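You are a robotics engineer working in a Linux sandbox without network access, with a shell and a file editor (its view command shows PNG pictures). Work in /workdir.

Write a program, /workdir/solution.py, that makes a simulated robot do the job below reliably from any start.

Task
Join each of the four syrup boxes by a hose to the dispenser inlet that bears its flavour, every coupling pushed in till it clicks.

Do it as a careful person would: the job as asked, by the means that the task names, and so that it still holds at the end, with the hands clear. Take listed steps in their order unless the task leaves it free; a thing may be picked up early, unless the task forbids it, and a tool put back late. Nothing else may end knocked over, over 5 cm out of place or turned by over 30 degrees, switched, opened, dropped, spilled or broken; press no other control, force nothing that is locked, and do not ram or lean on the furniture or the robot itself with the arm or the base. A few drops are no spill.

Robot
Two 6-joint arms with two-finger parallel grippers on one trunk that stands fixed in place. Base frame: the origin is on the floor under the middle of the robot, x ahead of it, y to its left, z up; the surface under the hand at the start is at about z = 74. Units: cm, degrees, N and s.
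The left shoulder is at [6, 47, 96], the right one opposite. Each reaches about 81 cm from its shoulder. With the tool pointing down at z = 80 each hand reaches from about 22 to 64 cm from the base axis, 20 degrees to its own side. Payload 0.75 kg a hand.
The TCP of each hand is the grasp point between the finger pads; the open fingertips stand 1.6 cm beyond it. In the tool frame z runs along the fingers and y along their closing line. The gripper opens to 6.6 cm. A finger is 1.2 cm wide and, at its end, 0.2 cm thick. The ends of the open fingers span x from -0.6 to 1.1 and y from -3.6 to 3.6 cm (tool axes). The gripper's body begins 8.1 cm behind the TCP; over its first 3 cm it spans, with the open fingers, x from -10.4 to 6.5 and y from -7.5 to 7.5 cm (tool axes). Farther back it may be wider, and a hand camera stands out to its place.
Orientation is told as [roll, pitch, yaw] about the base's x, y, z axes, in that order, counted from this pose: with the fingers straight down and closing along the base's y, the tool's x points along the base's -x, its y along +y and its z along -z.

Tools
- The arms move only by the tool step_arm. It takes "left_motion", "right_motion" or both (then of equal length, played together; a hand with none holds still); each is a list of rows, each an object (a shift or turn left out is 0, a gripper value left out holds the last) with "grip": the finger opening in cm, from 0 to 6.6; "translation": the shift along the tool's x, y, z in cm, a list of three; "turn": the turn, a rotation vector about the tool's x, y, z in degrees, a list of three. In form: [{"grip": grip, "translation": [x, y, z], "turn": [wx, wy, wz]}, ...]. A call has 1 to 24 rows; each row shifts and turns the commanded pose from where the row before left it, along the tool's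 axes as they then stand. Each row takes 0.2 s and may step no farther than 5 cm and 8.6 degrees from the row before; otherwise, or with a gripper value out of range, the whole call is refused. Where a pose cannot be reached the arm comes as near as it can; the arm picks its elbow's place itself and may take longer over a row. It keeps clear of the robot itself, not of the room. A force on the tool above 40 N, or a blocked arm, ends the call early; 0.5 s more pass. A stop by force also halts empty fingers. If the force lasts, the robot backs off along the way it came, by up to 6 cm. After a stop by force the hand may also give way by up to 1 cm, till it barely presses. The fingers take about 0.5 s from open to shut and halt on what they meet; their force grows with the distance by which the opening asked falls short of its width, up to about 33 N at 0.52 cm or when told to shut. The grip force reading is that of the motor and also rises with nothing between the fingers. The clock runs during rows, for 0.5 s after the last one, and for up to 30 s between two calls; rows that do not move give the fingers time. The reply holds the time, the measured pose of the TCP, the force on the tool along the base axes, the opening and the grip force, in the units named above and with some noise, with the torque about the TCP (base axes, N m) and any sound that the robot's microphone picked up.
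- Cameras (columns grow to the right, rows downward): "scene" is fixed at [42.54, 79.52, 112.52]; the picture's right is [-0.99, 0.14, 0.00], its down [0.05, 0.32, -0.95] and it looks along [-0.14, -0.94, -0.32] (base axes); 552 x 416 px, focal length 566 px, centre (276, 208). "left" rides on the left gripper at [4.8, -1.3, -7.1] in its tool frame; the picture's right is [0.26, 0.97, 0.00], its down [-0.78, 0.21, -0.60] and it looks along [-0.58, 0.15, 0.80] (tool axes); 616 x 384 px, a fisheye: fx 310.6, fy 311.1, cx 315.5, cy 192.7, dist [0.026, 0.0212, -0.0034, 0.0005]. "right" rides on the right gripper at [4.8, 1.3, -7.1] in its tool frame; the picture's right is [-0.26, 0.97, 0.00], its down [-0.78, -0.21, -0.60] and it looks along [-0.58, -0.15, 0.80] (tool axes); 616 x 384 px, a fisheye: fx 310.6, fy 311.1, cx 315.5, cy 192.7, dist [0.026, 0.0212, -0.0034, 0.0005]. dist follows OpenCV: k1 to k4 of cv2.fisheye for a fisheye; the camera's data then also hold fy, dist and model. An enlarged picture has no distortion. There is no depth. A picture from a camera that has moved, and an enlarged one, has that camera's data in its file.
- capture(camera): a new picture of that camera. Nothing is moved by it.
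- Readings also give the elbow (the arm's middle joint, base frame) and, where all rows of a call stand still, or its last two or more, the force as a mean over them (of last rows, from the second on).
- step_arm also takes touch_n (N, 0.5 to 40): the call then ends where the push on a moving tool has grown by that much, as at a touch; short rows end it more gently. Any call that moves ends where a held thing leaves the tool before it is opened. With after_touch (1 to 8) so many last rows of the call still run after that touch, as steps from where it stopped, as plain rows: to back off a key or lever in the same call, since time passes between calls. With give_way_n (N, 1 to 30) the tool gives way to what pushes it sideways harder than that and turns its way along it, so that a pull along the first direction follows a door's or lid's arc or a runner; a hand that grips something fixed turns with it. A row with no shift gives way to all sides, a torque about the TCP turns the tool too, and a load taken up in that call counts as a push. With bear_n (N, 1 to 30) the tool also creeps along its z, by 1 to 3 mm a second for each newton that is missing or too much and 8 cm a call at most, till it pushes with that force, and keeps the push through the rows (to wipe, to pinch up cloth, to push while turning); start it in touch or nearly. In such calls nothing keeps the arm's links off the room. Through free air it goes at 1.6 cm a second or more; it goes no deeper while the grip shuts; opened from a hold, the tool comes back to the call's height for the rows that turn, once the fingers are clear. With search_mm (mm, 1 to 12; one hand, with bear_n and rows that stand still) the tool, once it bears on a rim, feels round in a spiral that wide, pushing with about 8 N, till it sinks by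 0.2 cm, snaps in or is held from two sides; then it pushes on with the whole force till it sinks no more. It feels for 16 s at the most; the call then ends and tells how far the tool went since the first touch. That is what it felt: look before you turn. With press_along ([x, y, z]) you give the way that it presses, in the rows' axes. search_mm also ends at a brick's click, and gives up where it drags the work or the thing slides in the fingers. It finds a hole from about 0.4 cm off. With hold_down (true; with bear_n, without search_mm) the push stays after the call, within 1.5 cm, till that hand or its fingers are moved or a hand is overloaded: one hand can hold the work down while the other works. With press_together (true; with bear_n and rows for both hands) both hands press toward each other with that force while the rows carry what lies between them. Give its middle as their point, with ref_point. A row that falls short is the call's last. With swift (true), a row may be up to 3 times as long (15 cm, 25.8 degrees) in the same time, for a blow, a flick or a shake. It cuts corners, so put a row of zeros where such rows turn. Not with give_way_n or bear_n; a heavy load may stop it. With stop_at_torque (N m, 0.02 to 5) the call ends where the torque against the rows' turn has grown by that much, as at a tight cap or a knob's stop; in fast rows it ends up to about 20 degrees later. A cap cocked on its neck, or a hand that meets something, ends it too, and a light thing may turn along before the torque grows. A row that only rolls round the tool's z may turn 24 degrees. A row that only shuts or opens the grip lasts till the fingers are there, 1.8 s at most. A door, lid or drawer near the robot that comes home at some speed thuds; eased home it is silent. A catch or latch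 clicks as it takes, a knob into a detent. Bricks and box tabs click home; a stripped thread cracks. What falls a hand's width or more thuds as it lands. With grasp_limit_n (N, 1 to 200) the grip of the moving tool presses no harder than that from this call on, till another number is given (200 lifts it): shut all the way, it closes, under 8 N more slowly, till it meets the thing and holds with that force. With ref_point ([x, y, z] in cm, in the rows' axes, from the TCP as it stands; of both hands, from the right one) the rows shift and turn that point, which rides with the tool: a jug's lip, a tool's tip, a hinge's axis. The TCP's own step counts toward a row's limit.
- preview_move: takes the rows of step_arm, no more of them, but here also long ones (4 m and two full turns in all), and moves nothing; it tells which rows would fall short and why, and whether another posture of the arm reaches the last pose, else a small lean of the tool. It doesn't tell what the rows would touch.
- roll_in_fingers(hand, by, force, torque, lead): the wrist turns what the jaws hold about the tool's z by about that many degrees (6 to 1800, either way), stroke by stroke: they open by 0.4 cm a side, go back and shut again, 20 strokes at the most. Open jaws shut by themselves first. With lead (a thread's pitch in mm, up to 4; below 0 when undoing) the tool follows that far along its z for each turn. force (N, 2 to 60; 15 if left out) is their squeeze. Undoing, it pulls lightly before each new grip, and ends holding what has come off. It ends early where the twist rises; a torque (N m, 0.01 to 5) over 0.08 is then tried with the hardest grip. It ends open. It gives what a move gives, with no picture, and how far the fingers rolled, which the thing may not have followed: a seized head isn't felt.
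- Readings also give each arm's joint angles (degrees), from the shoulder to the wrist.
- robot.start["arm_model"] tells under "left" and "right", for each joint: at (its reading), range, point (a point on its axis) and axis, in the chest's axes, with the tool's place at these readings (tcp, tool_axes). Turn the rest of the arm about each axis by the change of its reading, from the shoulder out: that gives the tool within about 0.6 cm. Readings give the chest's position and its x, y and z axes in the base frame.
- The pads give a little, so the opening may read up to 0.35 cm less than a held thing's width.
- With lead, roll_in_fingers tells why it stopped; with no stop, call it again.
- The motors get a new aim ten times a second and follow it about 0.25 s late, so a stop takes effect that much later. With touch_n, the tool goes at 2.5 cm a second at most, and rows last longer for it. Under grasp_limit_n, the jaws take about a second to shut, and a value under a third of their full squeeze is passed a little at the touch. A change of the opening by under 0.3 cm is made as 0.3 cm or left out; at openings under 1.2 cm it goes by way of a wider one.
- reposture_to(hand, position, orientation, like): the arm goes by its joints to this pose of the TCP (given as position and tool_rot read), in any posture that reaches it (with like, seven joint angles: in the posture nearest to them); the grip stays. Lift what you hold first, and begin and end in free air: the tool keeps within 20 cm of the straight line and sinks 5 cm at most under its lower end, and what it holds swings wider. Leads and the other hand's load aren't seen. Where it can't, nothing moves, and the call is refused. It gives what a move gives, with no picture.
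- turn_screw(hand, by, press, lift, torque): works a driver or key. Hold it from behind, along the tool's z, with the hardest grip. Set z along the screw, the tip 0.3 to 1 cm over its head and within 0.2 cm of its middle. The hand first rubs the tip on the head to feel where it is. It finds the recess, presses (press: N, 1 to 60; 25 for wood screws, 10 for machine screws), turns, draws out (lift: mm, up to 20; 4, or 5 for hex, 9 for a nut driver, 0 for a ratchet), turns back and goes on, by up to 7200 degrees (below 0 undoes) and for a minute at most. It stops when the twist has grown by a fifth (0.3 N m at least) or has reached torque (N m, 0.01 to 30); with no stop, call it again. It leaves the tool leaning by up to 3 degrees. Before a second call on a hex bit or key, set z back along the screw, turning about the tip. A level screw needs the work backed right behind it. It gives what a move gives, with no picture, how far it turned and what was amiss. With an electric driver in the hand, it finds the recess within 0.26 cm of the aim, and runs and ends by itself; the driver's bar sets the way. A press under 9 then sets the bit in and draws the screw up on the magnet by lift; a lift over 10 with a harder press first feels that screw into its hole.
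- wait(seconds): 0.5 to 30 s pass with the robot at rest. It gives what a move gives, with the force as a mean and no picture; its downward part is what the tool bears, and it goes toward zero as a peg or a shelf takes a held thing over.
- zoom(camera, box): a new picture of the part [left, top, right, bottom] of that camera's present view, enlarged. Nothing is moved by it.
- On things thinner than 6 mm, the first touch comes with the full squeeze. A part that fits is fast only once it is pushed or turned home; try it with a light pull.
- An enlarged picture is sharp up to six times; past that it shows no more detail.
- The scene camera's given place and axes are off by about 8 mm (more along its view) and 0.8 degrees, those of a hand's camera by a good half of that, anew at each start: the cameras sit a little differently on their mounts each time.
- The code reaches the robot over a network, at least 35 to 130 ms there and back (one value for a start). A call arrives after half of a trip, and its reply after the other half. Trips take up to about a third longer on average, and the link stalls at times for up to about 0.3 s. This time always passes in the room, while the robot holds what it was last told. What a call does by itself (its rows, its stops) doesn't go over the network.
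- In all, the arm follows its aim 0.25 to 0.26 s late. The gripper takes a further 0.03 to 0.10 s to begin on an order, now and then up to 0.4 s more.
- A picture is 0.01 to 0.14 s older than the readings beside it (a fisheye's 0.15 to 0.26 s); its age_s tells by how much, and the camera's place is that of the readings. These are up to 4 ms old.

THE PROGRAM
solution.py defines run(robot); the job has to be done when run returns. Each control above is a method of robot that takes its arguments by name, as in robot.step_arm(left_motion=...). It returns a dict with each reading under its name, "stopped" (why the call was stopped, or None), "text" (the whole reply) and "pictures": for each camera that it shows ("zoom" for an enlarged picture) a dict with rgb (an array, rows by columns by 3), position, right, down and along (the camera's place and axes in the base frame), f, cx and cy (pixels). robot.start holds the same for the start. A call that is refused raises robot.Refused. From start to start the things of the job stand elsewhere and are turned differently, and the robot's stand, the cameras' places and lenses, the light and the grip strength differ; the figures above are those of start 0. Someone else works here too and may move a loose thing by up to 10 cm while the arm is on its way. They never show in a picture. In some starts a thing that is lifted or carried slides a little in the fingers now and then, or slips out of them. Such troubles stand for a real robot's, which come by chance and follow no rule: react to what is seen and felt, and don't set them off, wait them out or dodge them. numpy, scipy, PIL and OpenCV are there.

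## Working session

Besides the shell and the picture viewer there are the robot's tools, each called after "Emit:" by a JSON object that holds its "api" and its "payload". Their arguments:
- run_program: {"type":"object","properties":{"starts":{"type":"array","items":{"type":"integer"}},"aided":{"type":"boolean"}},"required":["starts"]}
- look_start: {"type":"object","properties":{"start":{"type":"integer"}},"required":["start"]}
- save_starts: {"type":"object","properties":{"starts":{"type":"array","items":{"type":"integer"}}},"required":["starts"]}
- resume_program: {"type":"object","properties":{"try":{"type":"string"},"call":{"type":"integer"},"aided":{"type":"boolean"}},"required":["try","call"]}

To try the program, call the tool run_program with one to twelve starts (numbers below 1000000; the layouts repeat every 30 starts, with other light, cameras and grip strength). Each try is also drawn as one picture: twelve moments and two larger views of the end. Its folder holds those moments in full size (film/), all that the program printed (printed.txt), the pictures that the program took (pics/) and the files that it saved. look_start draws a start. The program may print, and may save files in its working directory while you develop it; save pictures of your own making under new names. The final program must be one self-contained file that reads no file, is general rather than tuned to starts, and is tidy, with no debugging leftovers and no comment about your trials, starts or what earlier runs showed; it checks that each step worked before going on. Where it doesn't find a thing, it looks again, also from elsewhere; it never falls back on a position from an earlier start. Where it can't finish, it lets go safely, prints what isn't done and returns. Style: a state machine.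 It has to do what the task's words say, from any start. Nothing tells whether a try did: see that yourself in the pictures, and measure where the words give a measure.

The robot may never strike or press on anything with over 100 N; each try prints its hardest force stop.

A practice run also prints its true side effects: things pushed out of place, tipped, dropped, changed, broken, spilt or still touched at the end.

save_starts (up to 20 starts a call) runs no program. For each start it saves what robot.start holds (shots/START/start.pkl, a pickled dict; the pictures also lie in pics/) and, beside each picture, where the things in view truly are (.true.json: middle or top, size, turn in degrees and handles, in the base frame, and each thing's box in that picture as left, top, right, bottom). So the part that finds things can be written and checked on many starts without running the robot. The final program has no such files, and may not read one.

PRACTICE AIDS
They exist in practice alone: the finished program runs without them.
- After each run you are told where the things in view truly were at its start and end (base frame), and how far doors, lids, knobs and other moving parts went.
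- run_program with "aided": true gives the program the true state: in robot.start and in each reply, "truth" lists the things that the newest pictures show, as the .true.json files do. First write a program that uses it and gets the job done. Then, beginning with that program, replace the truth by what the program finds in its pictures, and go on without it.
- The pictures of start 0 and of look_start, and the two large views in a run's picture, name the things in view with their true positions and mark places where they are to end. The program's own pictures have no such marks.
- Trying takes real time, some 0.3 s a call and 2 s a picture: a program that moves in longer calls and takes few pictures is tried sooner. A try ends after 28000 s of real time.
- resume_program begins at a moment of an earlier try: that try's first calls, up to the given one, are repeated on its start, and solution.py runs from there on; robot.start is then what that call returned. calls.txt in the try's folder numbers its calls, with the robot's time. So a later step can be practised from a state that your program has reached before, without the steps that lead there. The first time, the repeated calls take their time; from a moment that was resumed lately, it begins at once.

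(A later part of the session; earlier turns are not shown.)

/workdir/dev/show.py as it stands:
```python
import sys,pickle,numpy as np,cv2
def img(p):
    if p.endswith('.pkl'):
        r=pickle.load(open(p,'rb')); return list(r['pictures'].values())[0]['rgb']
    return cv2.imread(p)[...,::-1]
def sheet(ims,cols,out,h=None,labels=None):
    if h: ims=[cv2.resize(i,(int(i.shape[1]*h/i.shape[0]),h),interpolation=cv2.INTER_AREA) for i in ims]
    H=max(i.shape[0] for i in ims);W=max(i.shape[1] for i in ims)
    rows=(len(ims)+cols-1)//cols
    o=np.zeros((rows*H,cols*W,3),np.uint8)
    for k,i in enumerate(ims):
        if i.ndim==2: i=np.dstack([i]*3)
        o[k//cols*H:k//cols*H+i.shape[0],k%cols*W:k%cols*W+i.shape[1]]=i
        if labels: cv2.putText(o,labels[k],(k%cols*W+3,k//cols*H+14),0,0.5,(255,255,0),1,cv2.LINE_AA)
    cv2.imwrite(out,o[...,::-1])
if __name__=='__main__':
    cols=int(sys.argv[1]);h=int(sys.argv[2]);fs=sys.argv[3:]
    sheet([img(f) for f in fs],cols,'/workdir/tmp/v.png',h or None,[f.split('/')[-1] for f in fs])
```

```bash
cd /workdir; export OMP_NUM_THREADS=1 OPENBLAS_NUM_THREADS=1; timeout 550 python3 dev/sim.py f 2,4,5,16.1 >/dev/null; python3 dev/sr.py f all
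```

```text
f ok 3/4 steps 20.5 time 79 {'slip': 1, 'guard': 1} {'!pick:helthileftoo': 1, 'fetch': 8, 'drag': 10, 'PHANTOM': 11, '!go_t:coudoeopewhe': 13, '!choo:clewhicouend': 1, 'shift': 8, '?': 3, '!draw:hoscau': 1, '!go_t:hoslonthe': 2}
2.1 ok slip 0:gb L|mb R|gi R|!pick:helthileftoo|gi R|4:mi R fetch|mi R drag|mi R PHANTOM|!go_t:coudoeopewhe|mi R fetch|8:mi R drag|mi L|lb L drag|lb L|12:li L|pb R|pi R
4.1 BAD guard 0:mb R|gb L|mi L|!choo:clewhicouend|4:gi L shift ?|gi L fetch ?|!draw:hoscau|gi L fetch|gi L|8:pb R drag|pb R|!go_t:coudoeopewhe|pb R|pi R fetch|12:pi L|lb L PHANTOM|!go_t:coudoeopewhe|lb L PHANTOM|!go_t:coudoeopewhe|lb L shift PHANTOM|!go_t:coudoeopewhe|16:lb L shift PHANTOM|!go_t:coudoeopewhe|lb L shift PHANTOM|!go_t:coudoeopewhe|lb L PHANTOM|!go_t:coudoeopewhe|lb L shift PHANTOM|!go_t:coudoeopewhe|20:lb L shift PH
5.1 ok 0:mb R|gb L|mi L|gi L drag|4:gi R|pb R drag|pb R|pi R shift|8:pi R|lb L|li L fetch|li L
16.1 ok 0:mb R|gb L|mi L|gi L drag ?|4:gi L|pb R drag|pb R|pi R fetch|8:pi R|lb L drag|!go_t:hoslonthe|lb L drag|!go_t:hoslonthe|lb L|12:li L|!go_t:coudoeopewhe|li L fetch|li L
```

Emit:
{"api": "run_program", "payload": {"starts": [2,4,5,7,8,11,13,15,17,18]}}

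```text
start 2: the program ran to its end; ended at 1026 s after 788 calls; force stops 0; side effects: none; picture: runs/045_start2/film.png
truly, at the start (base frame, cm): syrup hose middle [22.4, 23.3, 73.7]; hose coupling middle [24.6, 8.3, 75.1], turned -5.0 degrees; hose coupling middle [27.5, 8.3, 74.9], turned 22.0 degrees; syrup hose middle [41.8, 23.3, 74.5]; hose coupling middle [40.3, 7.4, 74.9], turned 5.0 degrees; hose coupling middle [44.4, 7.7, 74.9], turned -177.0 degrees; syrup hose middle [27.9, -35.7, 74.5]; hose coupling middle [28.0, -19.9, 74.9], turned -14.0 degrees; hose coupling middle [32.0, -20.3, 74.9], turned 177.0 degrees; syrup hose middle [45.3, -29.3, 74.5]; hose coupling middle [39.0, -14.3, 74.9], turned -166.0 degrees; hose coupling middle [44.0, -13.5, 74.9], turned -163.0 degrees; drip mat middle [38.3, -4.4, 74.2], turned -94.0 degrees; mint syrup box middle [61.4, -23.5, 79.7], turned -90.0 degrees; peach syrup box middle [61.9, -42.1, 79.7], turned -103.0 degrees; grape syrup box middle [62.1, 15.2, 79.7], turned -90.0 degrees
truly, at the end (base frame, cm): syrup hose middle [36.6, 13.4, 77.9]; hose coupling middle [49.9, -2.5, 78.2], turned -91.0 degrees; hose coupling middle [48.9, 29.5, 78.2], turned -71.0 degrees; syrup hose middle [34.7, 3.4, 75.9]; hose coupling middle [49.8, -7.5, 78.2], turned 91.0 degrees; hose coupling middle [49.1, 15.2, 78.2], turned 92.0 degrees; syrup hose middle [35.1, -25.0, 76.2]; hose coupling middle [49.9, -12.5, 78.2], turned -87.0 degrees; hose coupling middle [49.2, -39.1, 78.2], turned -100.0 degrees; syrup hose middle [34.7, -9.9, 76.2]; hose coupling middle [49.9, 2.5, 78.2], turned 90.0 degrees; hose coupling middle [48.3, -23.5, 78.2], turned 88.0 degrees; peach syrup box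 middle [61.9, -42.1, 79.7], turned -103.0 degrees; lemon syrup box middle [62.0, 29.4, 79.7], turned -91.0 degrees; mint syrup box middle [61.4, -23.5, 79.7], turned -90.0 degrees
rounds 15 setbacks 0 plugged 8

start 4: the program ran to its end; ended at 1121 s after 806 calls; force stops 0; side effects: sl hose1 a on the floor; picture: runs/045_start4/film.png
truly, at the start (base frame, cm): syrup hose middle [37.0, 37.4, 74.7]; hose coupling middle [27.8, 24.1, 74.9], turned 156.0 degrees; hose coupling middle [33.7, 21.6, 74.9], turned 159.0 degrees; syrup hose middle [42.8, 32.5, 74.7]; hose coupling middle [42.3, 16.0, 74.9], turned 7.0 degrees; hose coupling middle [49.8, 18.0, 74.9], turned 13.0 degrees; syrup hose middle [27.2, -15.2, 74.5]; hose coupling middle [26.3, 0.9, 74.9], turned 171.0 degrees; hose coupling middle [32.7, 0.0, 74.9], turned 170.0 degrees; syrup hose middle [38.0, -20.6, 74.5]; hose coupling middle [38.0, -4.4, 74.9], turned 168.0 degrees; hose coupling middle [44.2, -5.7, 74.9], turned 167.0 degrees; grape syrup box middle [60.7, 29.6, 79.7], turned -91.0 degrees; lemon syrup box middle [62.9, 43.5, 79.7], turned -90.0 degrees; drip mat middle [39.5, 9.8, 74.2], turned -91.0 degrees; syrup dispenser middle [62.9, 10.0, 89.0], turned -90.0 degrees
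truly, at the end (base frame, cm): syrup hose middle [26.1, 14.5, 2.3]; hose coupling middle [7.1, 18.4, 5.5], turned 69.0 degrees; syrup hose middle [35.7, 18.1, 76.4]; hose coupling middle [47.6, 29.7, 78.2], turned -103.0 degrees; hose coupling middle [49.9, 7.5, 78.2], turned -112.0 degrees; syrup hose middle [35.2, -10.4, 76.2]; hose coupling middle [49.9, 2.4, 78.2], turned 102.0 degrees; hose coupling middle [49.4, -24.1, 78.2], turned -95.0 degrees; syrup hose middle [35.7, 3.7, 75.9]; hose coupling middle [50.0, 17.5, 78.2], turned 87.0 degrees; hose coupling middle [49.9, -10.0, 78.2], turned -87.0 degrees; lemon syrup box middle [62.9, 43.5, 79.7], turned -90.0 degrees; grape syrup box middle [60.7, 29.6, 79.7], turned -91.0 degrees; peach syrup box middle [62.4, -25.6, 79.7], turned -97.0 degrees; drip mat middle [39.5, 9.8, 74.2], turned -91.0 degrees
rounds 100 setbacks 10 plugged 6
Not done: no coupling has clicked into the lemon box.
Not done: no coupling has clicked into the lemon inlet.

start 5: the program ran to its end; ended at 782 s after 639 calls; force stops 0; side effects: none; picture: runs/045_start5/film.png
truly, at the start (base frame, cm): syrup hose middle [26.8, 31.1, 74.5]; hose coupling middle [31.0, 15.5, 74.9], turned -152.0 degrees; hose coupling middle [36.7, 18.5, 74.9], turned -153.0 degrees; syrup hose middle [41.7, 27.3, 74.5]; hose coupling middle [39.3, 11.0, 74.9], turned 16.0 degrees; hose coupling middle [45.5, 12.5, 74.9], turned -167.0 degrees; syrup hose middle [31.2, -29.6, 74.5]; hose coupling middle [27.1, -13.6, 74.9], turned -172.0 degrees; hose coupling middle [33.2, -14.1, 74.9], turned -175.0 degrees; syrup hose middle [44.2, -28.3, 74.5]; hose coupling middle [37.8, -13.7, 74.9], turned -169.0 degrees;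 hose coupling middle [43.3, -12.0, 74.9], turned -170.0 degrees; drip mat middle [39.8, -0.2, 74.2], turned -101.0 degrees; mint syrup box middle [61.0, -19.3, 79.7], turned -89.0 degrees; syrup dispenser middle [62.9, 0.0, 89.0], turned -90.0 degrees; peach syrup box middle [60.9, -35.1, 79.7], turned -96.0 degrees
truly, at the end (base frame, cm): syrup hose middle [28.9, 45.2, 74.5]; hose coupling middle [27.5, 29.2, 74.9], turned -173.0 degrees; hose coupling middle [30.1, 29.7, 74.9], turned 176.0 degrees; syrup hose middle [36.5, 26.0, 75.1]; hose coupling middle [36.4, 9.1, 74.9], turned -155.0 degrees; hose coupling middle [49.0, 18.6, 78.2], turned 91.0 degrees; syrup hose middle [25.5, -19.7, 66.3]; hose coupling middle [43.8, -22.4, 78.1], turned 79.0 degrees; syrup hose middle [44.2, -27.9, 74.5]; hose coupling middle [40.0, -12.1, 74.9], turned -172.0 degrees; hose coupling middle [44.1, -12.5, 74.9], turned -168.0 degrees; peach syrup box middle [60.9, -35.1, 79.7], turned -96.0 degrees; lemon syrup box middle [61.7, 33.4, 79.7], turned -91.0 degrees; mint syrup box middle [56.7, -20.4, 79.7], turned -81.0 degrees
rounds 100 setbacks 10 plugged 2
Not done: no coupling has clicked into the lemon box.
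Not done: no coupling has clicked into the lemon inlet.
Not done: no coupling has clicked into the grape inlet.
Not done: no coupling has clicked into the mint inlet.
Not done: no coupling has clicked into the peach box.
Not done: no coupling has clicked into the peach inlet.

start 7: the program ran to its end; ended at 794 s after 641 calls; force stops 0; side effects: sl hose1 a on the floor; sl hose1 b on the floor; picture: runs/045_start7/film.png
truly, at the start (base frame, cm): syrup hose middle [27.2, 29.0, 74.5]; hose coupling middle [29.0, 13.0, 74.9], turned -162.0 degrees; hose coupling middle [35.1, 14.9, 74.9], turned -163.0 degrees; syrup hose middle [44.4, 26.8, 74.5]; hose coupling middle [40.0, 11.3, 74.9], turned 174.0 degrees; hose coupling middle [46.3, 10.7, 74.9], turned 172.0 degrees; syrup hose middle [30.3, -30.6, 74.5]; hose coupling middle [27.3, -14.7, 74.9], turned 178.0 degrees; hose coupling middle [33.7, -14.8, 74.9], turned 177.0 degrees; syrup hose middle [41.0, -30.1, 74.5]; hose coupling middle [39.5, -14.0, 74.9], turned 173.0 degrees; hose coupling middle [45.9, -14.7, 74.9], turned 172.0 degrees; drip mat middle [39.3, 0.7, 74.2], turned -87.0 degrees; grape syrup box middle [61.7, 19.6, 79.7], turned -88.0 degrees; lemon syrup box middle [60.7, 33.1, 79.7], turned -92.0 degrees; mint syrup box middle [61.8, -19.8, 79.7], turned -95.0 degrees
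truly, at the end (base frame, cm): syrup hose middle [13.6, 31.1, 2.1]; hose coupling middle [16.0, 46.3, 0.9], turned 4.0 degrees; hose coupling middle [11.2, 47.1, 0.9], turned -1.0 degrees; syrup hose middle [34.4, 7.7, 76.0]; hose coupling middle [49.9, -2.5, 78.2], turned -146.0 degrees; hose coupling middle [48.7, 19.2, 78.2], turned 97.0 degrees; syrup hose middle [34.7, -46.1, 74.5]; hose coupling middle [31.5, -30.2, 74.9], turned 177.0 degrees; hose coupling middle [38.4, -30.3, 74.9], turned 1.0 degrees; syrup hose middle [38.1, -4.7, 78.9]; hose coupling middle [49.8, 7.5, 78.2], turned -91.0 degrees; hose coupling middle [49.0, -18.9, 78.2], turned 85.0 degrees; lemon syrup box middle [60.7, 33.1, 79.7], turned -92.0 degrees; peach syrup box middle [62.5, -34.5, 79.7], turned -90.0 degrees
rounds 100 setbacks 10 plugged 4
Not done: no coupling has clicked into the lemon box.
Not done: no coupling has clicked into the lemon inlet.
Not done: no coupling has clicked into the peach box.
Not done: no coupling has clicked into the peach inlet.

start 8: the program ran to its end; ended at 1006 s after 770 calls; force stops 0; side effects: none; picture: runs/045_start8/film.png
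truly, at the start (base frame, cm): syrup hose middle [26.9, 20.6, 74.5]; hose coupling middle [27.8, 4.5, 74.9], turned -166.0 degrees; hose coupling middle [34.0, 6.1, 74.9], turned -167.0 degrees; syrup hose middle [41.2, 25.2, 74.5]; hose coupling middle [39.6, 9.2, 74.9], turned -176.0 degrees; hose coupling middle [45.9, 9.8, 74.9], turned -178.0 degrees; syrup hose middle [29.5, -36.1, 74.5]; hose coupling middle [28.2, -20.1, 74.9], turned 172.0 degrees; hose coupling middle [34.6, -20.8, 74.9], turned 171.0 degrees; syrup hose middle [45.9, -29.9, 74.5]; hose coupling middle [40.3, -15.6, 74.9], turned -160.0 degrees; hose coupling middle [46.2, -13.3, 74.9], turned -163.0 degrees; drip mat middle [40.2, -4.2, 74.2], turned -89.0 degrees; mint syrup box middle [61.5, -25.1, 79.7], turned -93.0 degrees; grape syrup box middle [60.4, 15.4, 79.7], turned -88.0 degrees; syrup dispenser middle [62.9, -5.0, 89.0], turned -90.0 degrees
truly, at the end (base frame, cm): syrup hose middle [33.9, 4.7, 75.8]; hose coupling middle [49.9, -7.5, 78.2], turned -94.0 degrees; hose coupling middle [47.4, 15.0, 78.2], turned -97.0 degrees; syrup hose middle [37.8, 12.7, 77.5]; hose coupling middle [48.1, 28.9, 78.2], turned -90.0 degrees; hose coupling middle [49.9, -2.5, 78.2], turned -92.0 degrees; syrup hose middle [34.8, -10.3, 76.1]; hose coupling middle [49.8, 2.5, 78.2], turned -87.0 degrees; hose coupling middle [48.5, -24.3, 78.2], turned 83.0 degrees; syrup hose middle [33.9, -23.4, 76.2]; hose coupling middle [49.8, -12.5, 78.2], turned 90.0 degrees; hose coupling middle [46.5, -38.4, 78.2], turned -80.0 degrees; peach syrup box middle [59.5, -39.1, 79.7], turned -93.0 degrees; lemon syrup box middle [61.1, 29.5, 79.7], turned -88.0 degrees; mint syrup box middle [61.5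, -25.1, 79.7], turned -93.0 degrees
rounds 15 setbacks 1 plugged 8

start 11: the program ran to its end; ended at 2106 s after 1597 calls; force stops 0; side effects: none; picture: runs/045_start11/film.png
truly, at the start (base frame, cm): syrup hose middle [31.9, 36.7, 74.5]; hose coupling middle [33.8, 20.7, 74.9], turned -162.0 degrees; hose coupling middle [39.9, 22.6, 74.9], turned -163.0 degrees; syrup hose middle [50.4, 32.3, 74.5]; hose coupling middle [45.3, 16.9, 74.9], turned 172.0 degrees; hose coupling middle [51.7, 16.2, 74.9], turned 170.0 degrees; syrup hose middle [35.5, -24.2, 74.5]; hose coupling middle [31.9, -8.5, 74.9], turned -179.0 degrees; hose coupling middle [38.3, -8.3, 74.9], turned 180.0 degrees; syrup hose middle [52.2, -21.4, 74.5]; hose coupling middle [46.1, -6.9, 74.9], turned -162.0 degrees; hose coupling middle [52.1, -4.9, 74.9], turned -163.0 degrees; drip mat middle [44.7, 5.5, 74.2], turned -88.0 degrees; mint syrup box middle [67.9, -15.0, 79.7], turned -90.0 degrees; peach syrup box middle [66.4, -29.7, 79.7], turned -94.0 degrees; syrup dispenser middle [67.9, 5.0, 89.0], turned -90.0 degrees
truly, at the end (base frame, cm): syrup hose middle [33.6, 39.1, 68.7]; hose coupling middle [30.0, 39.8, 45.4], turned -60.0 degrees; hose coupling middle [53.5, 39.1, 78.2], turned -103.0 degrees; syrup hose middle [41.1, 13.2, 76.2]; hose coupling middle [53.7, 24.7, 78.2], turned 96.0 degrees; hose coupling middle [54.8, 2.6, 78.2], turned 90.0 degrees; syrup hose middle [40.6, -15.3, 77.3]; hose coupling middle [53.5, -28.7, 78.2], turned -94.0 degrees; hose coupling middle [54.9, -2.5, 78.2], turned -86.0 degrees; syrup hose middle [40.6, -0.6, 75.9]; hose coupling middle [54.8, 12.5, 78.2], turned 84.0 degrees; hose coupling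 middle [54.8, -15.0, 78.2], turned 84.0 degrees; lemon syrup box middle [66.5, 39.1, 79.7], turned -90.0 degrees
rounds 33 setbacks 6 plugged 7
Not done: no coupling has clicked into the lemon inlet.

start 13: the program ran to its end; ended at 909 s after 709 calls; force stops 0; side effects: none; picture: runs/045_start13/film.png
truly, at the start (base frame, cm): syrup hose middle [26.3, 17.8, 74.5]; hose coupling middle [23.9, 1.8, 74.9], turned -179.0 degrees; hose coupling middle [30.3, 2.1, 74.9], turned 180.0 degrees; syrup hose middle [38.6, 19.1, 74.5]; hose coupling middle [34.1, 3.6, 74.9], turned 174.0 degrees; hose coupling middle [40.5, 3.1, 74.9], turned 172.0 degrees; syrup hose middle [32.6, -40.4, 74.7]; hose coupling middle [24.1, -26.2, 74.9], turned 24.0 degrees; hose coupling middle [30.0, -25.1, 74.9], turned -50.0 degrees; syrup hose middle [40.0, -37.4, 74.7]; hose coupling middle [36.4, -22.4, 74.9], turned 177.0 degrees; hose coupling middle [42.7, -20.9, 74.9], turned -179.0 degrees; mint syrup box middle [57.9, -30.0, 79.7], turned -90.0 degrees; peach syrup box middle [54.7, -42.9, 79.7], turned -91.0 degrees; syrup dispenser middle [57.9, -10.0, 89.0], turned -90.0 degrees; drip mat middle [33.3, -10.0, 74.2], turned -81.0 degrees
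truly, at the end (base frame, cm): syrup hose middle [29.2, 7.3, 76.5]; hose coupling middle [44.9, -7.5, 78.2], turned -91.0 degrees; hose coupling middle [40.9, 23.8, 78.2], turned -145.0 degrees; syrup hose middle [30.0, -1.2, 75.8]; hose coupling middle [44.8, -12.5, 78.2], turned 91.0 degrees; hose coupling middle [44.9, 10.0, 78.2], turned 92.0 degrees; syrup hose middle [30.6, -16.5, 76.0]; hose coupling middle [44.9, -2.5, 78.2], turned -84.0 degrees; hose coupling middle [44.9, -30.0, 78.2], turned -84.0 degrees; syrup hose middle [28.7, -29.3, 76.2]; hose coupling middle [44.8, -17.5, 78.2], turned -88.0 degrees; hose coupling middle [41.7, -42.6, 78.2], turned -90.0 degrees; peach syrup box middle [54.7, -42.9, 79.7], turned -91.0 degrees; lemon syrup box middle [54.0, 23.8, 79.7], turned -90.0 degrees; mint syrup box middle [57.9, -30.0, 79.7], turned -90.0 degrees; drip mat middle [33.2, -9.9, 74.2], turned -81.0 degrees
rounds 14 setbacks 0 plugged 8

start 15: the program ran to its end; ended at 936 s after 736 calls; force stops 0; side effects: sl hose3 a on the floor; sl hose3 b on the floor; picture: runs/045_start15/film.png
truly, at the start (base frame, cm): syrup hose middle [34.8, 23.8, 74.5]; hose coupling middle [31.9, 7.9, 74.9], turned 180.0 degrees; hose coupling middle [38.3, 8.0, 74.9], turned 178.0 degrees; syrup hose middle [45.0, 23.1, 74.5]; hose coupling middle [43.7, 7.0, 74.9], turned -174.0 degrees; hose coupling middle [50.1, 7.8, 74.9], turned -176.0 degrees; syrup hose middle [31.4, -32.5, 74.5]; hose coupling middle [32.8, -16.4, 74.9], turned -16.0 degrees; hose coupling middle [39.0, -18.2, 74.9], turned -16.0 degrees; syrup hose middle [41.5, -31.5, 74.5]; hose coupling middle [44.1, -15.6, 74.9], turned 158.0 degrees; hose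 coupling middle [50.1, -17.9, 74.9], turned 157.0 degrees; drip mat middle [42.4, -4.9, 74.2], turned -93.0 degrees; mint syrup box middle [67.0, -24.8, 79.7], turned -93.0 degrees; peach syrup box middle [67.9, -38.5, 79.7], turned -90.0 degrees; syrup dispenser middle [67.9, -5.0, 89.0], turned -90.0 degrees
truly, at the end (base frame, cm): syrup hose middle [41.1, 12.5, 76.5]; hose coupling middle [54.4, -3.5, 78.2], turned -80.0 degrees; hose coupling middle [54.8, 28.5, 78.2], turned -108.0 degrees; syrup hose middle [40.1, 3.2, 75.9]; hose coupling middle [54.7, -8.4, 78.2], turned 106.0 degrees; hose coupling middle [54.9, 15.0, 78.2], turned 98.0 degrees; syrup hose middle [12.2, -34.3, 0.5]; hose coupling middle [23.3, -49.7, 0.9], turned -156.0 degrees; hose coupling middle [-0.1, -48.3, 0.9], turned 155.0 degrees; syrup hose middle [39.6, -11.9, 76.2]; hose coupling middle [54.2, 1.4, 78.2], turned -85.0 degrees; hose coupling middle [54.0, -24.0, 78.2], turned 84.0 degrees
rounds 100 setbacks 10 plugged 6
Not done: no coupling has clicked into the peach box.
Not done: no coupling has clicked into the peach inlet.

start 17: the program ran to its end; ended at 999 s after 785 calls; force stops 0; side effects: sl hose1 a on the floor; sl hose1 b on the floor; picture: runs/045_start17/film.png
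truly, at the start (base frame, cm): syrup hose middle [28.1, 33.2, 74.5]; hose coupling middle [28.2, 17.1, 74.9], turned -170.0 degrees; hose coupling middle [34.5, 18.4, 74.9], turned -171.0 degrees; syrup hose middle [39.8, 32.0, 74.5]; hose coupling middle [38.7, 15.9, 74.9], turned -174.0 degrees; hose coupling middle [45.1, 16.8, 74.9], turned -176.0 degrees; syrup hose middle [35.2, -25.9, 74.5]; hose coupling middle [28.5, -11.2, 74.9], turned -167.0 degrees; hose coupling middle [34.8, -9.7, 74.9], turned -168.0 degrees; syrup hose middle [43.8, -25.0, 74.5]; hose coupling middle [39.1, -9.5, 74.9], turned 13.0 degrees; hose coupling middle [45.5, -9.0, 74.9], turned 12.0 degrees; grape syrup box middle [60.9, 24.9, 79.7], turned -87.0 degrees; drip mat middle [39.2, 5.0, 74.2], turned -101.0 degrees; lemon syrup box middle [61.2, 39.5, 79.7], turned -88.0 degrees; syrup dispenser middle [62.9, 5.0, 89.0], turned -90.0 degrees
truly, at the end (base frame, cm): syrup hose middle [9.7, 31.6, 0.5]; hose coupling middle [16.3, 48.8, 0.9], turned 146.0 degrees; syrup hose middle [33.9, 12.6, 76.3]; hose coupling middle [49.8, 2.5, 78.2], turned 92.0 degrees; hose coupling middle [48.0, 24.2, 78.2], turned 131.0 degrees; syrup hose middle [35.4, -15.3, 76.6]; hose coupling middle [49.9, -2.4, 78.2], turned -89.0 degrees; hose coupling middle [49.9, -28.5, 78.2], turned 87.0 degrees; syrup hose middle [32.9, 3.0, 76.2]; hose coupling middle [50.0, 12.5, 78.2], turned 89.0 degrees; hose coupling middle [44.8, -11.1, 78.1], turned 79.0 degrees; lemon syrup box middle [61.2, 39.5, 79.7], turned -88.0 degrees; grape syrup box middle [61.0, 24.9, 79.7], turned -87.0 degrees; peach syrup box middle [62.9, -28.5, 79.7], turned -90.0 degrees
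rounds 100 setbacks 10 plugged 6
Not done: no coupling has clicked into the lemon box.
Not done: no coupling has clicked into the lemon inlet.

start 18: the program ran to its end; ended at 1988 s after 1691 calls; force stops 0; side effects: none; picture: runs/045_start18/film.png
truly, at the start (base frame, cm): syrup hose middle [26.4, 27.9, 74.5]; hose coupling middle [28.9, 12.0, 74.9], turned -160.0 degrees; hose coupling middle [34.9, 14.2, 74.9], turned -160.0 degrees; syrup hose middle [45.2, 29.0, 74.5]; hose coupling middle [40.2, 13.6, 74.9], turned 172.0 degrees; hose coupling middle [46.6, 12.9, 74.9], turned 170.0 degrees; syrup hose middle [30.8, -25.6, 74.5]; hose coupling middle [27.0, -9.9, 74.9], turned -179.0 degrees; hose coupling middle [33.4, -9.7, 74.9], turned -180.0 degrees; syrup hose middle [39.3, -27.6, 74.5]; hose coupling middle [37.5, -11.6, 74.9], turned 174.0 degrees; hose coupling middle [43.8, -12.1, 74.9], turned 173.0 degrees; drip mat middle [39.0, -0.3, 74.2], turned -88.0 degrees; mint syrup box middle [61.4, -20.8, 79.7], turned -90.0 degrees; syrup dispenser middle [62.9, 0.0, 89.0], turned -90.0 degrees; grape syrup box middle [62.8, 20.3, 79.7], turned -88.0 degrees
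truly, at the end (base frame, cm): syrup hose middle [29.2, 36.3, 68.4]; hose coupling middle [49.7, 35.0, 78.2], turned -94.0 degrees; syrup hose middle [34.9, 8.6, 76.2]; hose coupling middle [49.9, -2.5, 78.2], turned 92.0 degrees; hose coupling middle [49.8, 19.8, 78.2], turned 95.0 degrees; syrup hose middle [35.4, -20.6, 76.3]; hose coupling middle [49.9, -7.5, 78.2], turned -88.0 degrees; hose coupling middle [49.9, -33.5, 78.2], turned -88.0 degrees; syrup hose middle [35.0, -6.2, 75.8]; hose coupling middle [49.8, 7.5, 78.2], turned -80.0 degrees; hose coupling middle [48.4, -20.8, 78.2], turned 87.0 degrees; peach syrup box middle [62.9, -33.5, 79.7], turned -90.0 degrees; lemon syrup box middle [62.7, 34.2, 79.7], turned -94.0 degrees
rounds 33 setbacks 5 plugged 7
Not done: no coupling has clicked into the lemon inlet.
```

```bash
cd /workdir; export OMP_NUM_THREADS=1 OPENBLAS_NUM_THREADS=1; python3 dev/sum.py 045; wc -l dev/parts/*
```

```text
== 045_start11
 | mb m10 R p2.9 OK | m7 L TUG#27 | gb m11 L OK | mi m19 R shift p4.1 | m45 R TUG#60 | mi m48 L OK | gi m6 L TUG#84 | gi m15 L OK | m8 R TUG#109 !!go_to_coupling hoses no longer lie as they d #111 | m8 R TUG#112 | pb m8 R OK | pi m0 R TUG#138 !!draw_free hose caught #142 | pi m6 R !!go_to_coupling sockets are not in sight #147 | pi m2 R TUG#148 | pi m34 R OK | m29 L TUG#174 | lb m28 L OK | li m25 L TUG#198 | li m22 L TUG#203 | li m22 L TUG#208 | li m22 L TUG#213 | li m20 L TUG#218 !!go_to_coupling hoses no longer lie as they d #220 | li m23 L TUG#221 | li m22 L TUG#226 | li m21 L TUG#231 | li m19 L TUG#236 | li m20 L TUG#241 | li m19 L TUG#246 | li m19 L TUG#251 !!go_to_coupling hose does not lie where it wa #254 | li m20 L TUG#255 | li m20 L TUG#260 !!go_to_coupling hoses no longer lie as they d #262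 || PAIRS [] #266
== 045_start13
 | gb m8 L OK | mb m10 R OK | gi m19 R OK | m5 R TUG#62 | mi m38 R shift | mi m57 R OK | m10 L TUG#93 | lb m8 L OK | li m5 L shift | li m38 R OK | pb m0 R OK | pi m20 R OK || PAIRS [] #185
== 045_start15
 | gb m12 L OK | mb m9 R OK | m16 L TUG#40 | gi m33 L shift | gi m48 R OK | mi m13 R shift | mi m33 L OK | lb m8 L OK | li m23 L shift | li m44 R OK | pb m14 R shift !!go_to_coupling hoses no longer lie as they d #142 !!pb m- choose no coupling can grasped #143 | pb m2 R p3.9 !!go_to_coupling pose out of reach #146 | pb m1 R p3.9 !!go_to_coupling pose out of reach #149 !!pb m- choose no coupling can grasped #150 | pb m12 R shift !!go_to_coupling hoses no longer lie as they d #153 | pb m2 R !!go_to_coupling pose out of reach #156 | pb m1 R !!go_to_coupling coupling does not lie open wh #161 !!pb m- choose no coupling can grasped #162 | m4 R TUG#163 !!draw_free hose caught #167 || PAIRS [] #171
== 045_start17
 | mb m8 R OK | gb m10 L OK | mi m11 R TUG#46 !!draw_free hose caught #50 | mi m6 R TUG#51 | mi m10 R TUG#56 | m31 R TUG#61 | mi m32 L p2.9 OK | gi m19 L OK | pb m8 R OK | pi m28 L shift p3.3b !!pi m21 choose no hand reaches socket #137 | pi m22 L OK !!lb m1 choose no coupling can grasped #157 | lb m2 L !!go_to_coupling coupling does not lie open wh #162 !!lb m1 choose no coupling can grasped #163 | lb m1 L !!go_to_coupling hoses no longer lie as they d #166 !!lb m1 choose no coupling can grasped #167 !!lb m2 choose no coupling can grasped #168 !!lb m1 choose no coupling can grasped #169 | lb m0 L p3.9 !!go_to_coupling hoses no longer lie as they d #172 || PAIRS [] #176
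== 045_start18
 | mb m10 R OK | m9 L TUG#27 | gb m11 L OK | m3 R TUG#52 ? | mi m31 R shift | mi m43 L shift | mi m17 L OK | gi m23 L TUG#91 | gi m18 R OK | pb m7 R !!pick finger has come down on something #122 | pb m9 R p3.9 OK | pi m28 R OK | lb m17 L OK | li m25 L TUG#182 | li m25 L TUG#187 | li m24 L TUG#192 | li m25 L TUG#197 | li m25 L TUG#202 | li m25 L TUG#207 | li m25 L TUG#212 | li m25 L TUG#217 | li m25 L TUG#222 !!go_to_coupling hoses no longer lie as they d #224 | li m22 L TUG#225 | li m22 L TUG#230 | li m21 L TUG#235 | li m20 L TUG#240 !!go_to_coupling hose does not lie where it wa #243 | li m22 L TUG#244 | li m22 L TUG#249 | li m23 L TUG#254 | li m23 L TUG#259 !!go_to_coupling hoses no longer lie as they d #261 | li m20 L TUG#262 !!go_to_coupling hose does not lie where it wa #265 || PAIRS [] #269
== 045_start2
 | m10 L TUG#3 | gb m10 L OK | mb m12 R OK | gi m27 R shift p3.3b | gi m48 R OK | mi m15 R OK | m3 L TUG#94 | lb m6 L OK | li m1 L p3.9 OK | m8 R TUG#140 | pb m8 R OK | pi m9 R TUG#163 | pi m41 R OK || PAIRS [] #190
== 045_start4
 | mb m10 R OK | gb m10 L OK | mi m12 L OK | m5 L TUG#68 | gi m10 L TUG#73 | gi m24 L OK | m8 R TUG#101 | pb m9 R OK | pi m16 R p3.9 !!pick coupling does not lie open where it was #132 | pi m19 R TUG#133 | pi m25 R OK | lb m0 L p3.9 !!go_to_coupling coupling does not lie open wh #164 !!lb m1 choose no coupling can grasped #165 | lb m8 L p3.9 !!go_to_coupling coupling does not lie open wh #170 | lb m13 L !!go_to_coupling coupling does not lie open wh #175 | lb m0 L shift !!go_to_coupling coupling does not lie open wh #180 !!lb m1 choose no coupling can grasped #181 | lb m5 L p3.9 !!go_to_coupling coupling does not lie open wh #186 | lb m15 L !!go_to_coupling coupling does not lie open wh #191 | lb m1 L shift p3.3b !!go_to_coupling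 coupling does not lie open wh #196 || PAIRS [] #200
== 045_start5
 | mb m10 R !!pick stopped in row 6 (right hand): held thi #7 | mb m9 R OK | m6 L TUG#28 | gb m9 L p2.9 OK !!mi m21 choose no coupling can grasped #53 | mi m24 R TUG#54 !!go_to_coupling hoses no longer lie as they d #56 | mi m25 R TUG#57 !!go_to_coupling hoses no longer lie as they d #59 | mi m24 R TUG#60 | mi m22 R TUG#65 | mi m19 R TUG#70 !!go_to_coupling hoses no longer lie as they d #72 | mi m19 R TUG#73 | mi m18 R TUG#78 !!mi m20 choose no coupling can grasped #83 !!mi m20 choose no coupling can grasped #84 !!mi m20 choose no coupling can grasped #85 !!mi m22 choose no coupling can grasped #86 !!mi m19 choose no coupling can grasped #87 || PAIRS [] #91
== 045_start7
 | m10 L TUG#3 | gb m12 L OK | mb m9 R OK !!m1 choose it not clear which coupling ends hose #57 | gi m2 L TUG#58 ? | gi m14 R p3.9 OK | mi m18 R shift | m16 R TUG#93 | mi m16 L OK !!lb m- choose no coupling seen #116 | lb m0 R shift p2.2b !!go_to_coupling coupling does not lie open wh #121 !!lb m1 choose no coupling can grasped #122 !!lb m15 choose no coupling can grasped #123 !!lb m- choose no coupling seen #124 | lb m1 R shift p2.2b !!go_to_coupling coupling does not lie open wh #129 | lb m0 R shift p2.2b !!go_to_coupling hoses no longer lie as they d #132 !!lb m- choose no coupling can grasped #133 !!lb m- choose no coupling seen #134 || PAIRS [] #138
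== 045_start8
 | gb m10 L !!pick stopped in row 6 (left hand): held thin #7 | m10 L TUG#8 | gb m9 L OK | mb m6 R OK | m21 L TUG#54 | gi m18 R shift | gi m18 R OK | m17 R TUG#83 | mi m18 R OK | lb m8 L OK | li m11 L p3.9 OK | pb m9 R OK | pi m23 R OK || PAIRS [] #205
  117 dev/parts/a_head.py
  271 dev/parts/b_vision.py
  172 dev/parts/c_arm.py
  281 dev/parts/d_map.py
  453 dev/parts/e_plan.py
  317 dev/parts/f_hand.py
  308 dev/parts/g_job.py
 1919 total
```

```bash
cd /workdir; cat dev/parts/a_head* dev/parts/c_arm*
```

```text
"""Joins each syrup box by a hose to the dispenser inlet of its flavour.

Units are cm, N and radians; places are in the base frame unless a name says otherwise.
"""
import itertools
from dataclasses import dataclass
from functools import cached_property
from typing import NamedTuple

import cv2
import numpy as np
from scipy import ndimage
from scipy.spatial.distance import cdist
from scipy.spatial.transform import Rotation

TABLE = 74.0
SOCKET_HEIGHT = TABLE + 4.2
CARRY_HEIGHT = TABLE + 15
X, Y, UP = np.eye(3)
LEVEL = X + Y


class Setback(Exception):
    """A step did not work; the job goes on from a new look at the table."""


# ------------------------------------------------------------------ geometry

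def unit(v):
    return v / np.linalg.norm(v, axis=-1, keepdims=True)


def turn(rotation_vector):
    return Rotation.from_rotvec(rotation_vector).as_matrix()


def turn_vector(matrix):
    return Rotation.from_matrix(matrix).as_rotvec()


def turn_between(a, b):
    """The smallest rotation that takes the direction a to b."""
    normal = np.cross(a, b)
    sine = np.linalg.norm(normal) + 1e-12
    return turn(normal / sine * np.arctan2(sine, a @ b))


def heading(angle):
    return np.array([np.cos(angle), np.sin(angle), 0.0])


def axes_along(axis):
    """Rows: the axis, the level direction to its left, and the one above both."""
    x, y, z = axis
    level = np.hypot(x, y) + 1e-12
    return np.array([axis, [-y / level, x / level, 0], [-z * x / level, -z * y / level, level]])


def grid(*ranges):
    return np.stack(np.meshgrid(*ranges, indexing='ij'), -1).reshape(-1, len(ranges))


class Pose(NamedTuple):
    """A place of the TCP; the columns of `axes` are the tool's axes."""
    position: np.ndarray
    axes: np.ndarray

    def shifted(self, by):
        return Pose(self.position + by, self.axes)

    def raised_to(self, height):
        return self.shifted(max(0, height - self.position[2]) * UP)

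    def turned(self, rotation, pivot):
        return Pose(pivot + rotation @ (self.position - pivot), rotation @ self.axes)

    def to_base(self, points):
        return self.position + points @ self.axes.T

    def to_tool(self, points):
        return (points - self.position) @ self.axes


class Line(NamedTuple):
    """A round part: its front end, and the axis from there into the part."""
    origin: np.ndarray
    axis: np.ndarray

    def at(self, distance):
        return self.origin + distance * self.axis

    def shifted(self, by):
        return Line(self.origin + by, self.axis)

    def to_base(self, pose):
        return Line(pose.to_base(self.origin), pose.axes @ self.axis)

    def to_tool(self, pose):
        return Line(pose.to_tool(self.origin), self.axis @ pose.axes)


def divided(start, goal, step):
    """The straight way between two poses, in equal steps of at most so many cm and 1.8 times as many degrees."""
    shift, spin = goal.position - start.position, turn_vector(start.axes.T @ goal.axes)
    count = int(max(np.linalg.norm(shift) / step, np.linalg.norm(spin) / np.radians(1.8 * step))) + 1
    return [Pose(start.position + share * shift, start.axes @ turn(share * spin)) for share in np.arange(1, count + 1) / count]


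HAND_DOWN = np.diag([-1.0, 1.0, -1.0])


def hand_axes(forward, tilt, roll=0.0):
    """Tool axes for a hand that faces `forward`, leans back by `tilt` and to its right by `roll` degrees."""
    lean = turn(np.radians(roll) * X) @ turn(-np.radians(tilt) * Y)
    return axes_along(forward).T @ lean @ HAND_DOWN


# ------------------------------------------------------------------ the arms

# The hand's housing, its rail, the motor with the wrist, and the camera: from and to along each of the tool's axes.
HAND_BODY = np.concatenate([grid(*(np.linspace(low, high, int((high - low) / 2.5) + 2) for low, high in part)) for part in (
    [(-10.4, -5), (-2.4, 2.4), (-14, -9.3)], [(-3, 3), (-7.5, 7.5), (-10.5, -7.6)],
    [(-3.3, 3), (-3, 3), (-28, -10)], [(3.5, 7), (-3.3, 3.3), (-10, -6.5)])])


class Arm:
    """One arm: its kinematics, its newest readings and the pose that it is told to keep."""
    JOINTS = [0, 1, 3, 4, 5, 6]
    STIFFNESS = np.array([75, 230, 250, 55, 90, 17]) * 100.0
    REACH = 58.5
    LEAST_WRIST_BEND = np.radians(14)
    TRUNK_FRONT, TRUNK_TOP = 16.8, 90

    def __init__(self, robot, name):
        self.robot, self.name = robot, name
        self.side = 1 if name == 'left' else -1
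        model = robot.start['arm_model'][name]
        chest = Pose(np.array(robot.start['chest position']), np.array(robot.start['chest axes']).T)
        self.home_angles = np.radians(model['at'])[self.JOINTS]
        self.limits = np.radians(model['range'])[self.JOINTS]
        self.pivots = chest.to_base(np.array(model['point'])[self.JOINTS])
        self.hinges = unit(np.array(model['axis'])[self.JOINTS] @ chest.axes.T)
        self.home = Pose(chest.to_base(np.array(model['tcp'])), chest.axes @ np.array(model['tool_axes']).T)
        self.shoulder = self.pivots[1]
        self.wrist = self.home.to_tool(self.pivots[4])
        self.clicks = 0
        self.read(robot.start)
        self.aim = self.pose
        self.camera = self.pose.to_tool(np.array(robot.start['pictures'][name]['position']))
        self.camera_error, self.calibrated = np.zeros(3), False

    def read(self, reply):
        self.reply = reply
        self.clicks += 'snap' in reply['text']
        rotation = Rotation.from_euler('xyz', reply[self.name + '_tool_rot'], degrees=True).as_matrix()
        self.pose = Pose(np.array(reply[self.name + '_position']), rotation @ HAND_DOWN)
        self.angles = np.radians(reply[self.name + '_joint angles'])[self.JOINTS]
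        self.opening, self.squeeze = reply[self.name + '_opening'], reply[self.name + '_grasp_force']
        self.force = np.array(reply[self.name + '_force'])

    def forward(self, angles):
        """The tool's pose and the Jacobian at these joint angles."""
        rotation, shift, hinges, pivots = np.eye(3), np.zeros(3), [], []
        steps = turn(self.hinges * (angles - self.home_angles)[:, None])
        for hinge, pivot, step in zip(self.hinges, self.pivots, steps):
            hinges.append(rotation @ hinge)
            pivots.append(rotation @ pivot + shift)
            rotation = rotation @ step
            shift = pivots[-1] - rotation @ pivot
        pose = Pose(rotation @ self.home.position + shift, rotation @ self.home.axes)
        return pose, np.c_[np.cross(hinges, pose.position - pivots), hinges].T

    def solve(self, pose):
        """The joint angles for a pose, with the elbow up and the wrist bent downward."""
        angles = self.home_angles.copy()
        now, wanted = self.pivots[4] - self.shoulder, pose.to_base(self.wrist) - self.shoulder
        angles[0] += self.hinges[0, 2] * (np.arctan2(wanted[1], wanted[0]) - np.arctan2(now[1], now[0]))
        for _ in range(6):
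            reached, jacobian = self.forward(angles)
            wrist = reached.to_base(self.wrist)
            slopes = jacobian[:3, :3] + np.cross(jacobian[3:, :3].T, wrist - reached.position).T
            angles[:3] += np.clip(np.linalg.solve(slopes, self.shoulder + wanted - wrist), -0.6, 0.6)
        angles[3:] = 0
        straight, jacobian = self.forward(angles)
        forearm, hinge, fingers = jacobian[3:, 3:].T
        frame = np.array([forearm, hinge, np.cross(forearm, hinge)])
        rest = frame @ pose.axes @ straight.axes.T @ frame.T
        angles[3:] = Rotation.from_matrix(rest).as_euler('XYX') * [1, 1, np.sign(forearm @ fingers)]
        return angles

    def stretch(self, pose):
        return np.linalg.norm(pose.to_base(self.wrist) - self.shoulder)

    def reaches(self, pose, spare=0.0):
        x, _, z = pose.to_base(HAND_BODY).T
        blocked = (x < self.TRUNK_FRONT + 0.4 * spare) & (z < self.TRUNK_TOP) | (z < TABLE + 1.5)
        if blocked.any() or not 22 < self.stretch(pose) < self.REACH - spare:
            return False
        angles = self.solve(pose)
        margins = 0.1 + spare * np.array([0, 0, 0, 0, 0, 0.15])
        within = (angles > self.limits[:, 0] + margins) & (angles < self.limits[:, 1] - margins)
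        return within.all() and angles[4] > self.LEAST_WRIST_BEND + np.radians(3 * spare)

    def route(self, start, goal):
        """Poses along a smooth motion of the joints that does not sag below the straight way."""
        first, last = self.solve(start), self.solve(goal)
        count = int(np.degrees(np.abs(last - first).max()) / 4) + 1
        poses = []
        for share in np.arange(1, count) / count:
            height = start.position[2] + share * (goal.position[2] - start.position[2])
            poses.append(self.forward(first + share * (last - first))[0].raised_to(height))
        return poses + [goal]

    def follow(self, poses, step=4.5, grip=None, **options):
        """Goes straight from pose to pose. Any stop but an awaited touch is a setback."""
        aims = [self.aim]
        for goal in poses:
            aims += divided(aims[-1], goal, step)
        rows = [{'translation': list(a.to_tool(b.position)), 'turn': list(np.degrees(turn_vector(a.axes.T @ b.axes)))}
                for a, b in zip(aims, aims[1:])]
        rows.append({})
        if grip is not None:
            rows[0]['grip'] = grip
        for first in range(0, len(rows), 24):
            self.read(self.robot.step_arm(**{self.name + '_motion': rows[first:first + 24]}, **options))
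            if 'lies on the row' in self.reply['text']:
                way = unit(aims[-1].position - aims[0].position)
                self.aim = aims[0].shifted((self.pose.position - aims[0].position) @ way * way)
                return
            if self.reply['stopped'] or 'out of reach' in self.reply['text']:
                note('STOP', self.name, self.reply['stopped'], self.pose.position, aims[-1].position)
                self.aim = self.pose
                raise Setback(self.reply['stopped'] or 'a pose is out of reach')
        self.aim = aims[-1]

    def travel(self, goal, **options):
        self.follow(self.route(self.aim, goal), **options)

    def correct(self, goal, **options):
        """Moves the aim by what the readings lack of the goal, which makes up for friction and sag."""
        aim = Pose(self.aim.position + goal.position - self.pose.position, goal.axes @ self.pose.axes.T @ self.aim.axes)
        self.follow([aim], step=1.5, **options)

    def renew_aim(self):
        """Tells the robot the aim outright, since rows only add to an aim that stops may have changed."""
        angles = Rotation.from_matrix(self.aim.axes @ HAND_DOWN).as_euler('xyz', degrees=True)
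        self.read(self.robot.reposture_to(hand=self.name, position=list(self.aim.position), orientation=list(angles),
                                          like=self.reply[self.name + '_joint angles']))

    def grip(self, opening, **options):
        self.follow([], grip=opening, **options)

    def lag(self):
        """By how much friction and load keep each joint from its aim."""
        return self.solve(self.aim) - self.solve(self.pose)

    def pressing(self, pose, lag, force, point):
        """The aim at which the soft joints, held at this pose and lagging so, exert this force through this point."""
        angles = self.solve(pose)
        torques = self.forward(angles)[1].T @ np.r_[force, np.cross(point - pose.position, force)]
        return self.forward(angles + lag + torques / self.STIFFNESS)[0]

    def calibrate_camera(self):
        """Learns from a picture of the open fingers where the camera really sits on the hand."""
        picture = Picture(self.robot.capture(camera=self.name)['pictures'][self.name])
        picture.eye, picture.axes = self.pose.to_tool(picture.eye), picture.axes @ self.pose.axes
        shifts = grid(*[np.arange(-1.8, 1.81, 0.15)] * 3)
        line, share = locate(picture, Fingers(self.opening), Line(np.zeros(3), X), shifts, [X], 0.12, fixed_axis=True)
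        if share > 0.6:
            self.camera, self.camera_error, self.calibrated = picture.eye - line.origin, line.origin, True
        note('  camera', self.name, line.origin, share)

    def develop(self, data):
        picture = Picture(data)
        picture.eye -= self.pose.axes @ self.camera_error
        picture.leave_out(Fingers(self.opening), self.pose)
        return picture

    def picture(self):
        return self.develop(self.robot.capture(camera=self.name)['pictures'][self.name])

    def close_up(self, overview, point, radius):
        """An enlarged picture of the surroundings of a point in the overview."""
        half = np.clip(radius * overview.pixels_per_cm(point), 52, 150)
        centre = np.clip(overview.project(point), half, overview.size - half)
        box = [int(value) for value in (*(centre - half), *(centre + half))]
        return self.develop(self.robot.zoom(camera=self.name, box=box)['pictures']['zoom'])
```

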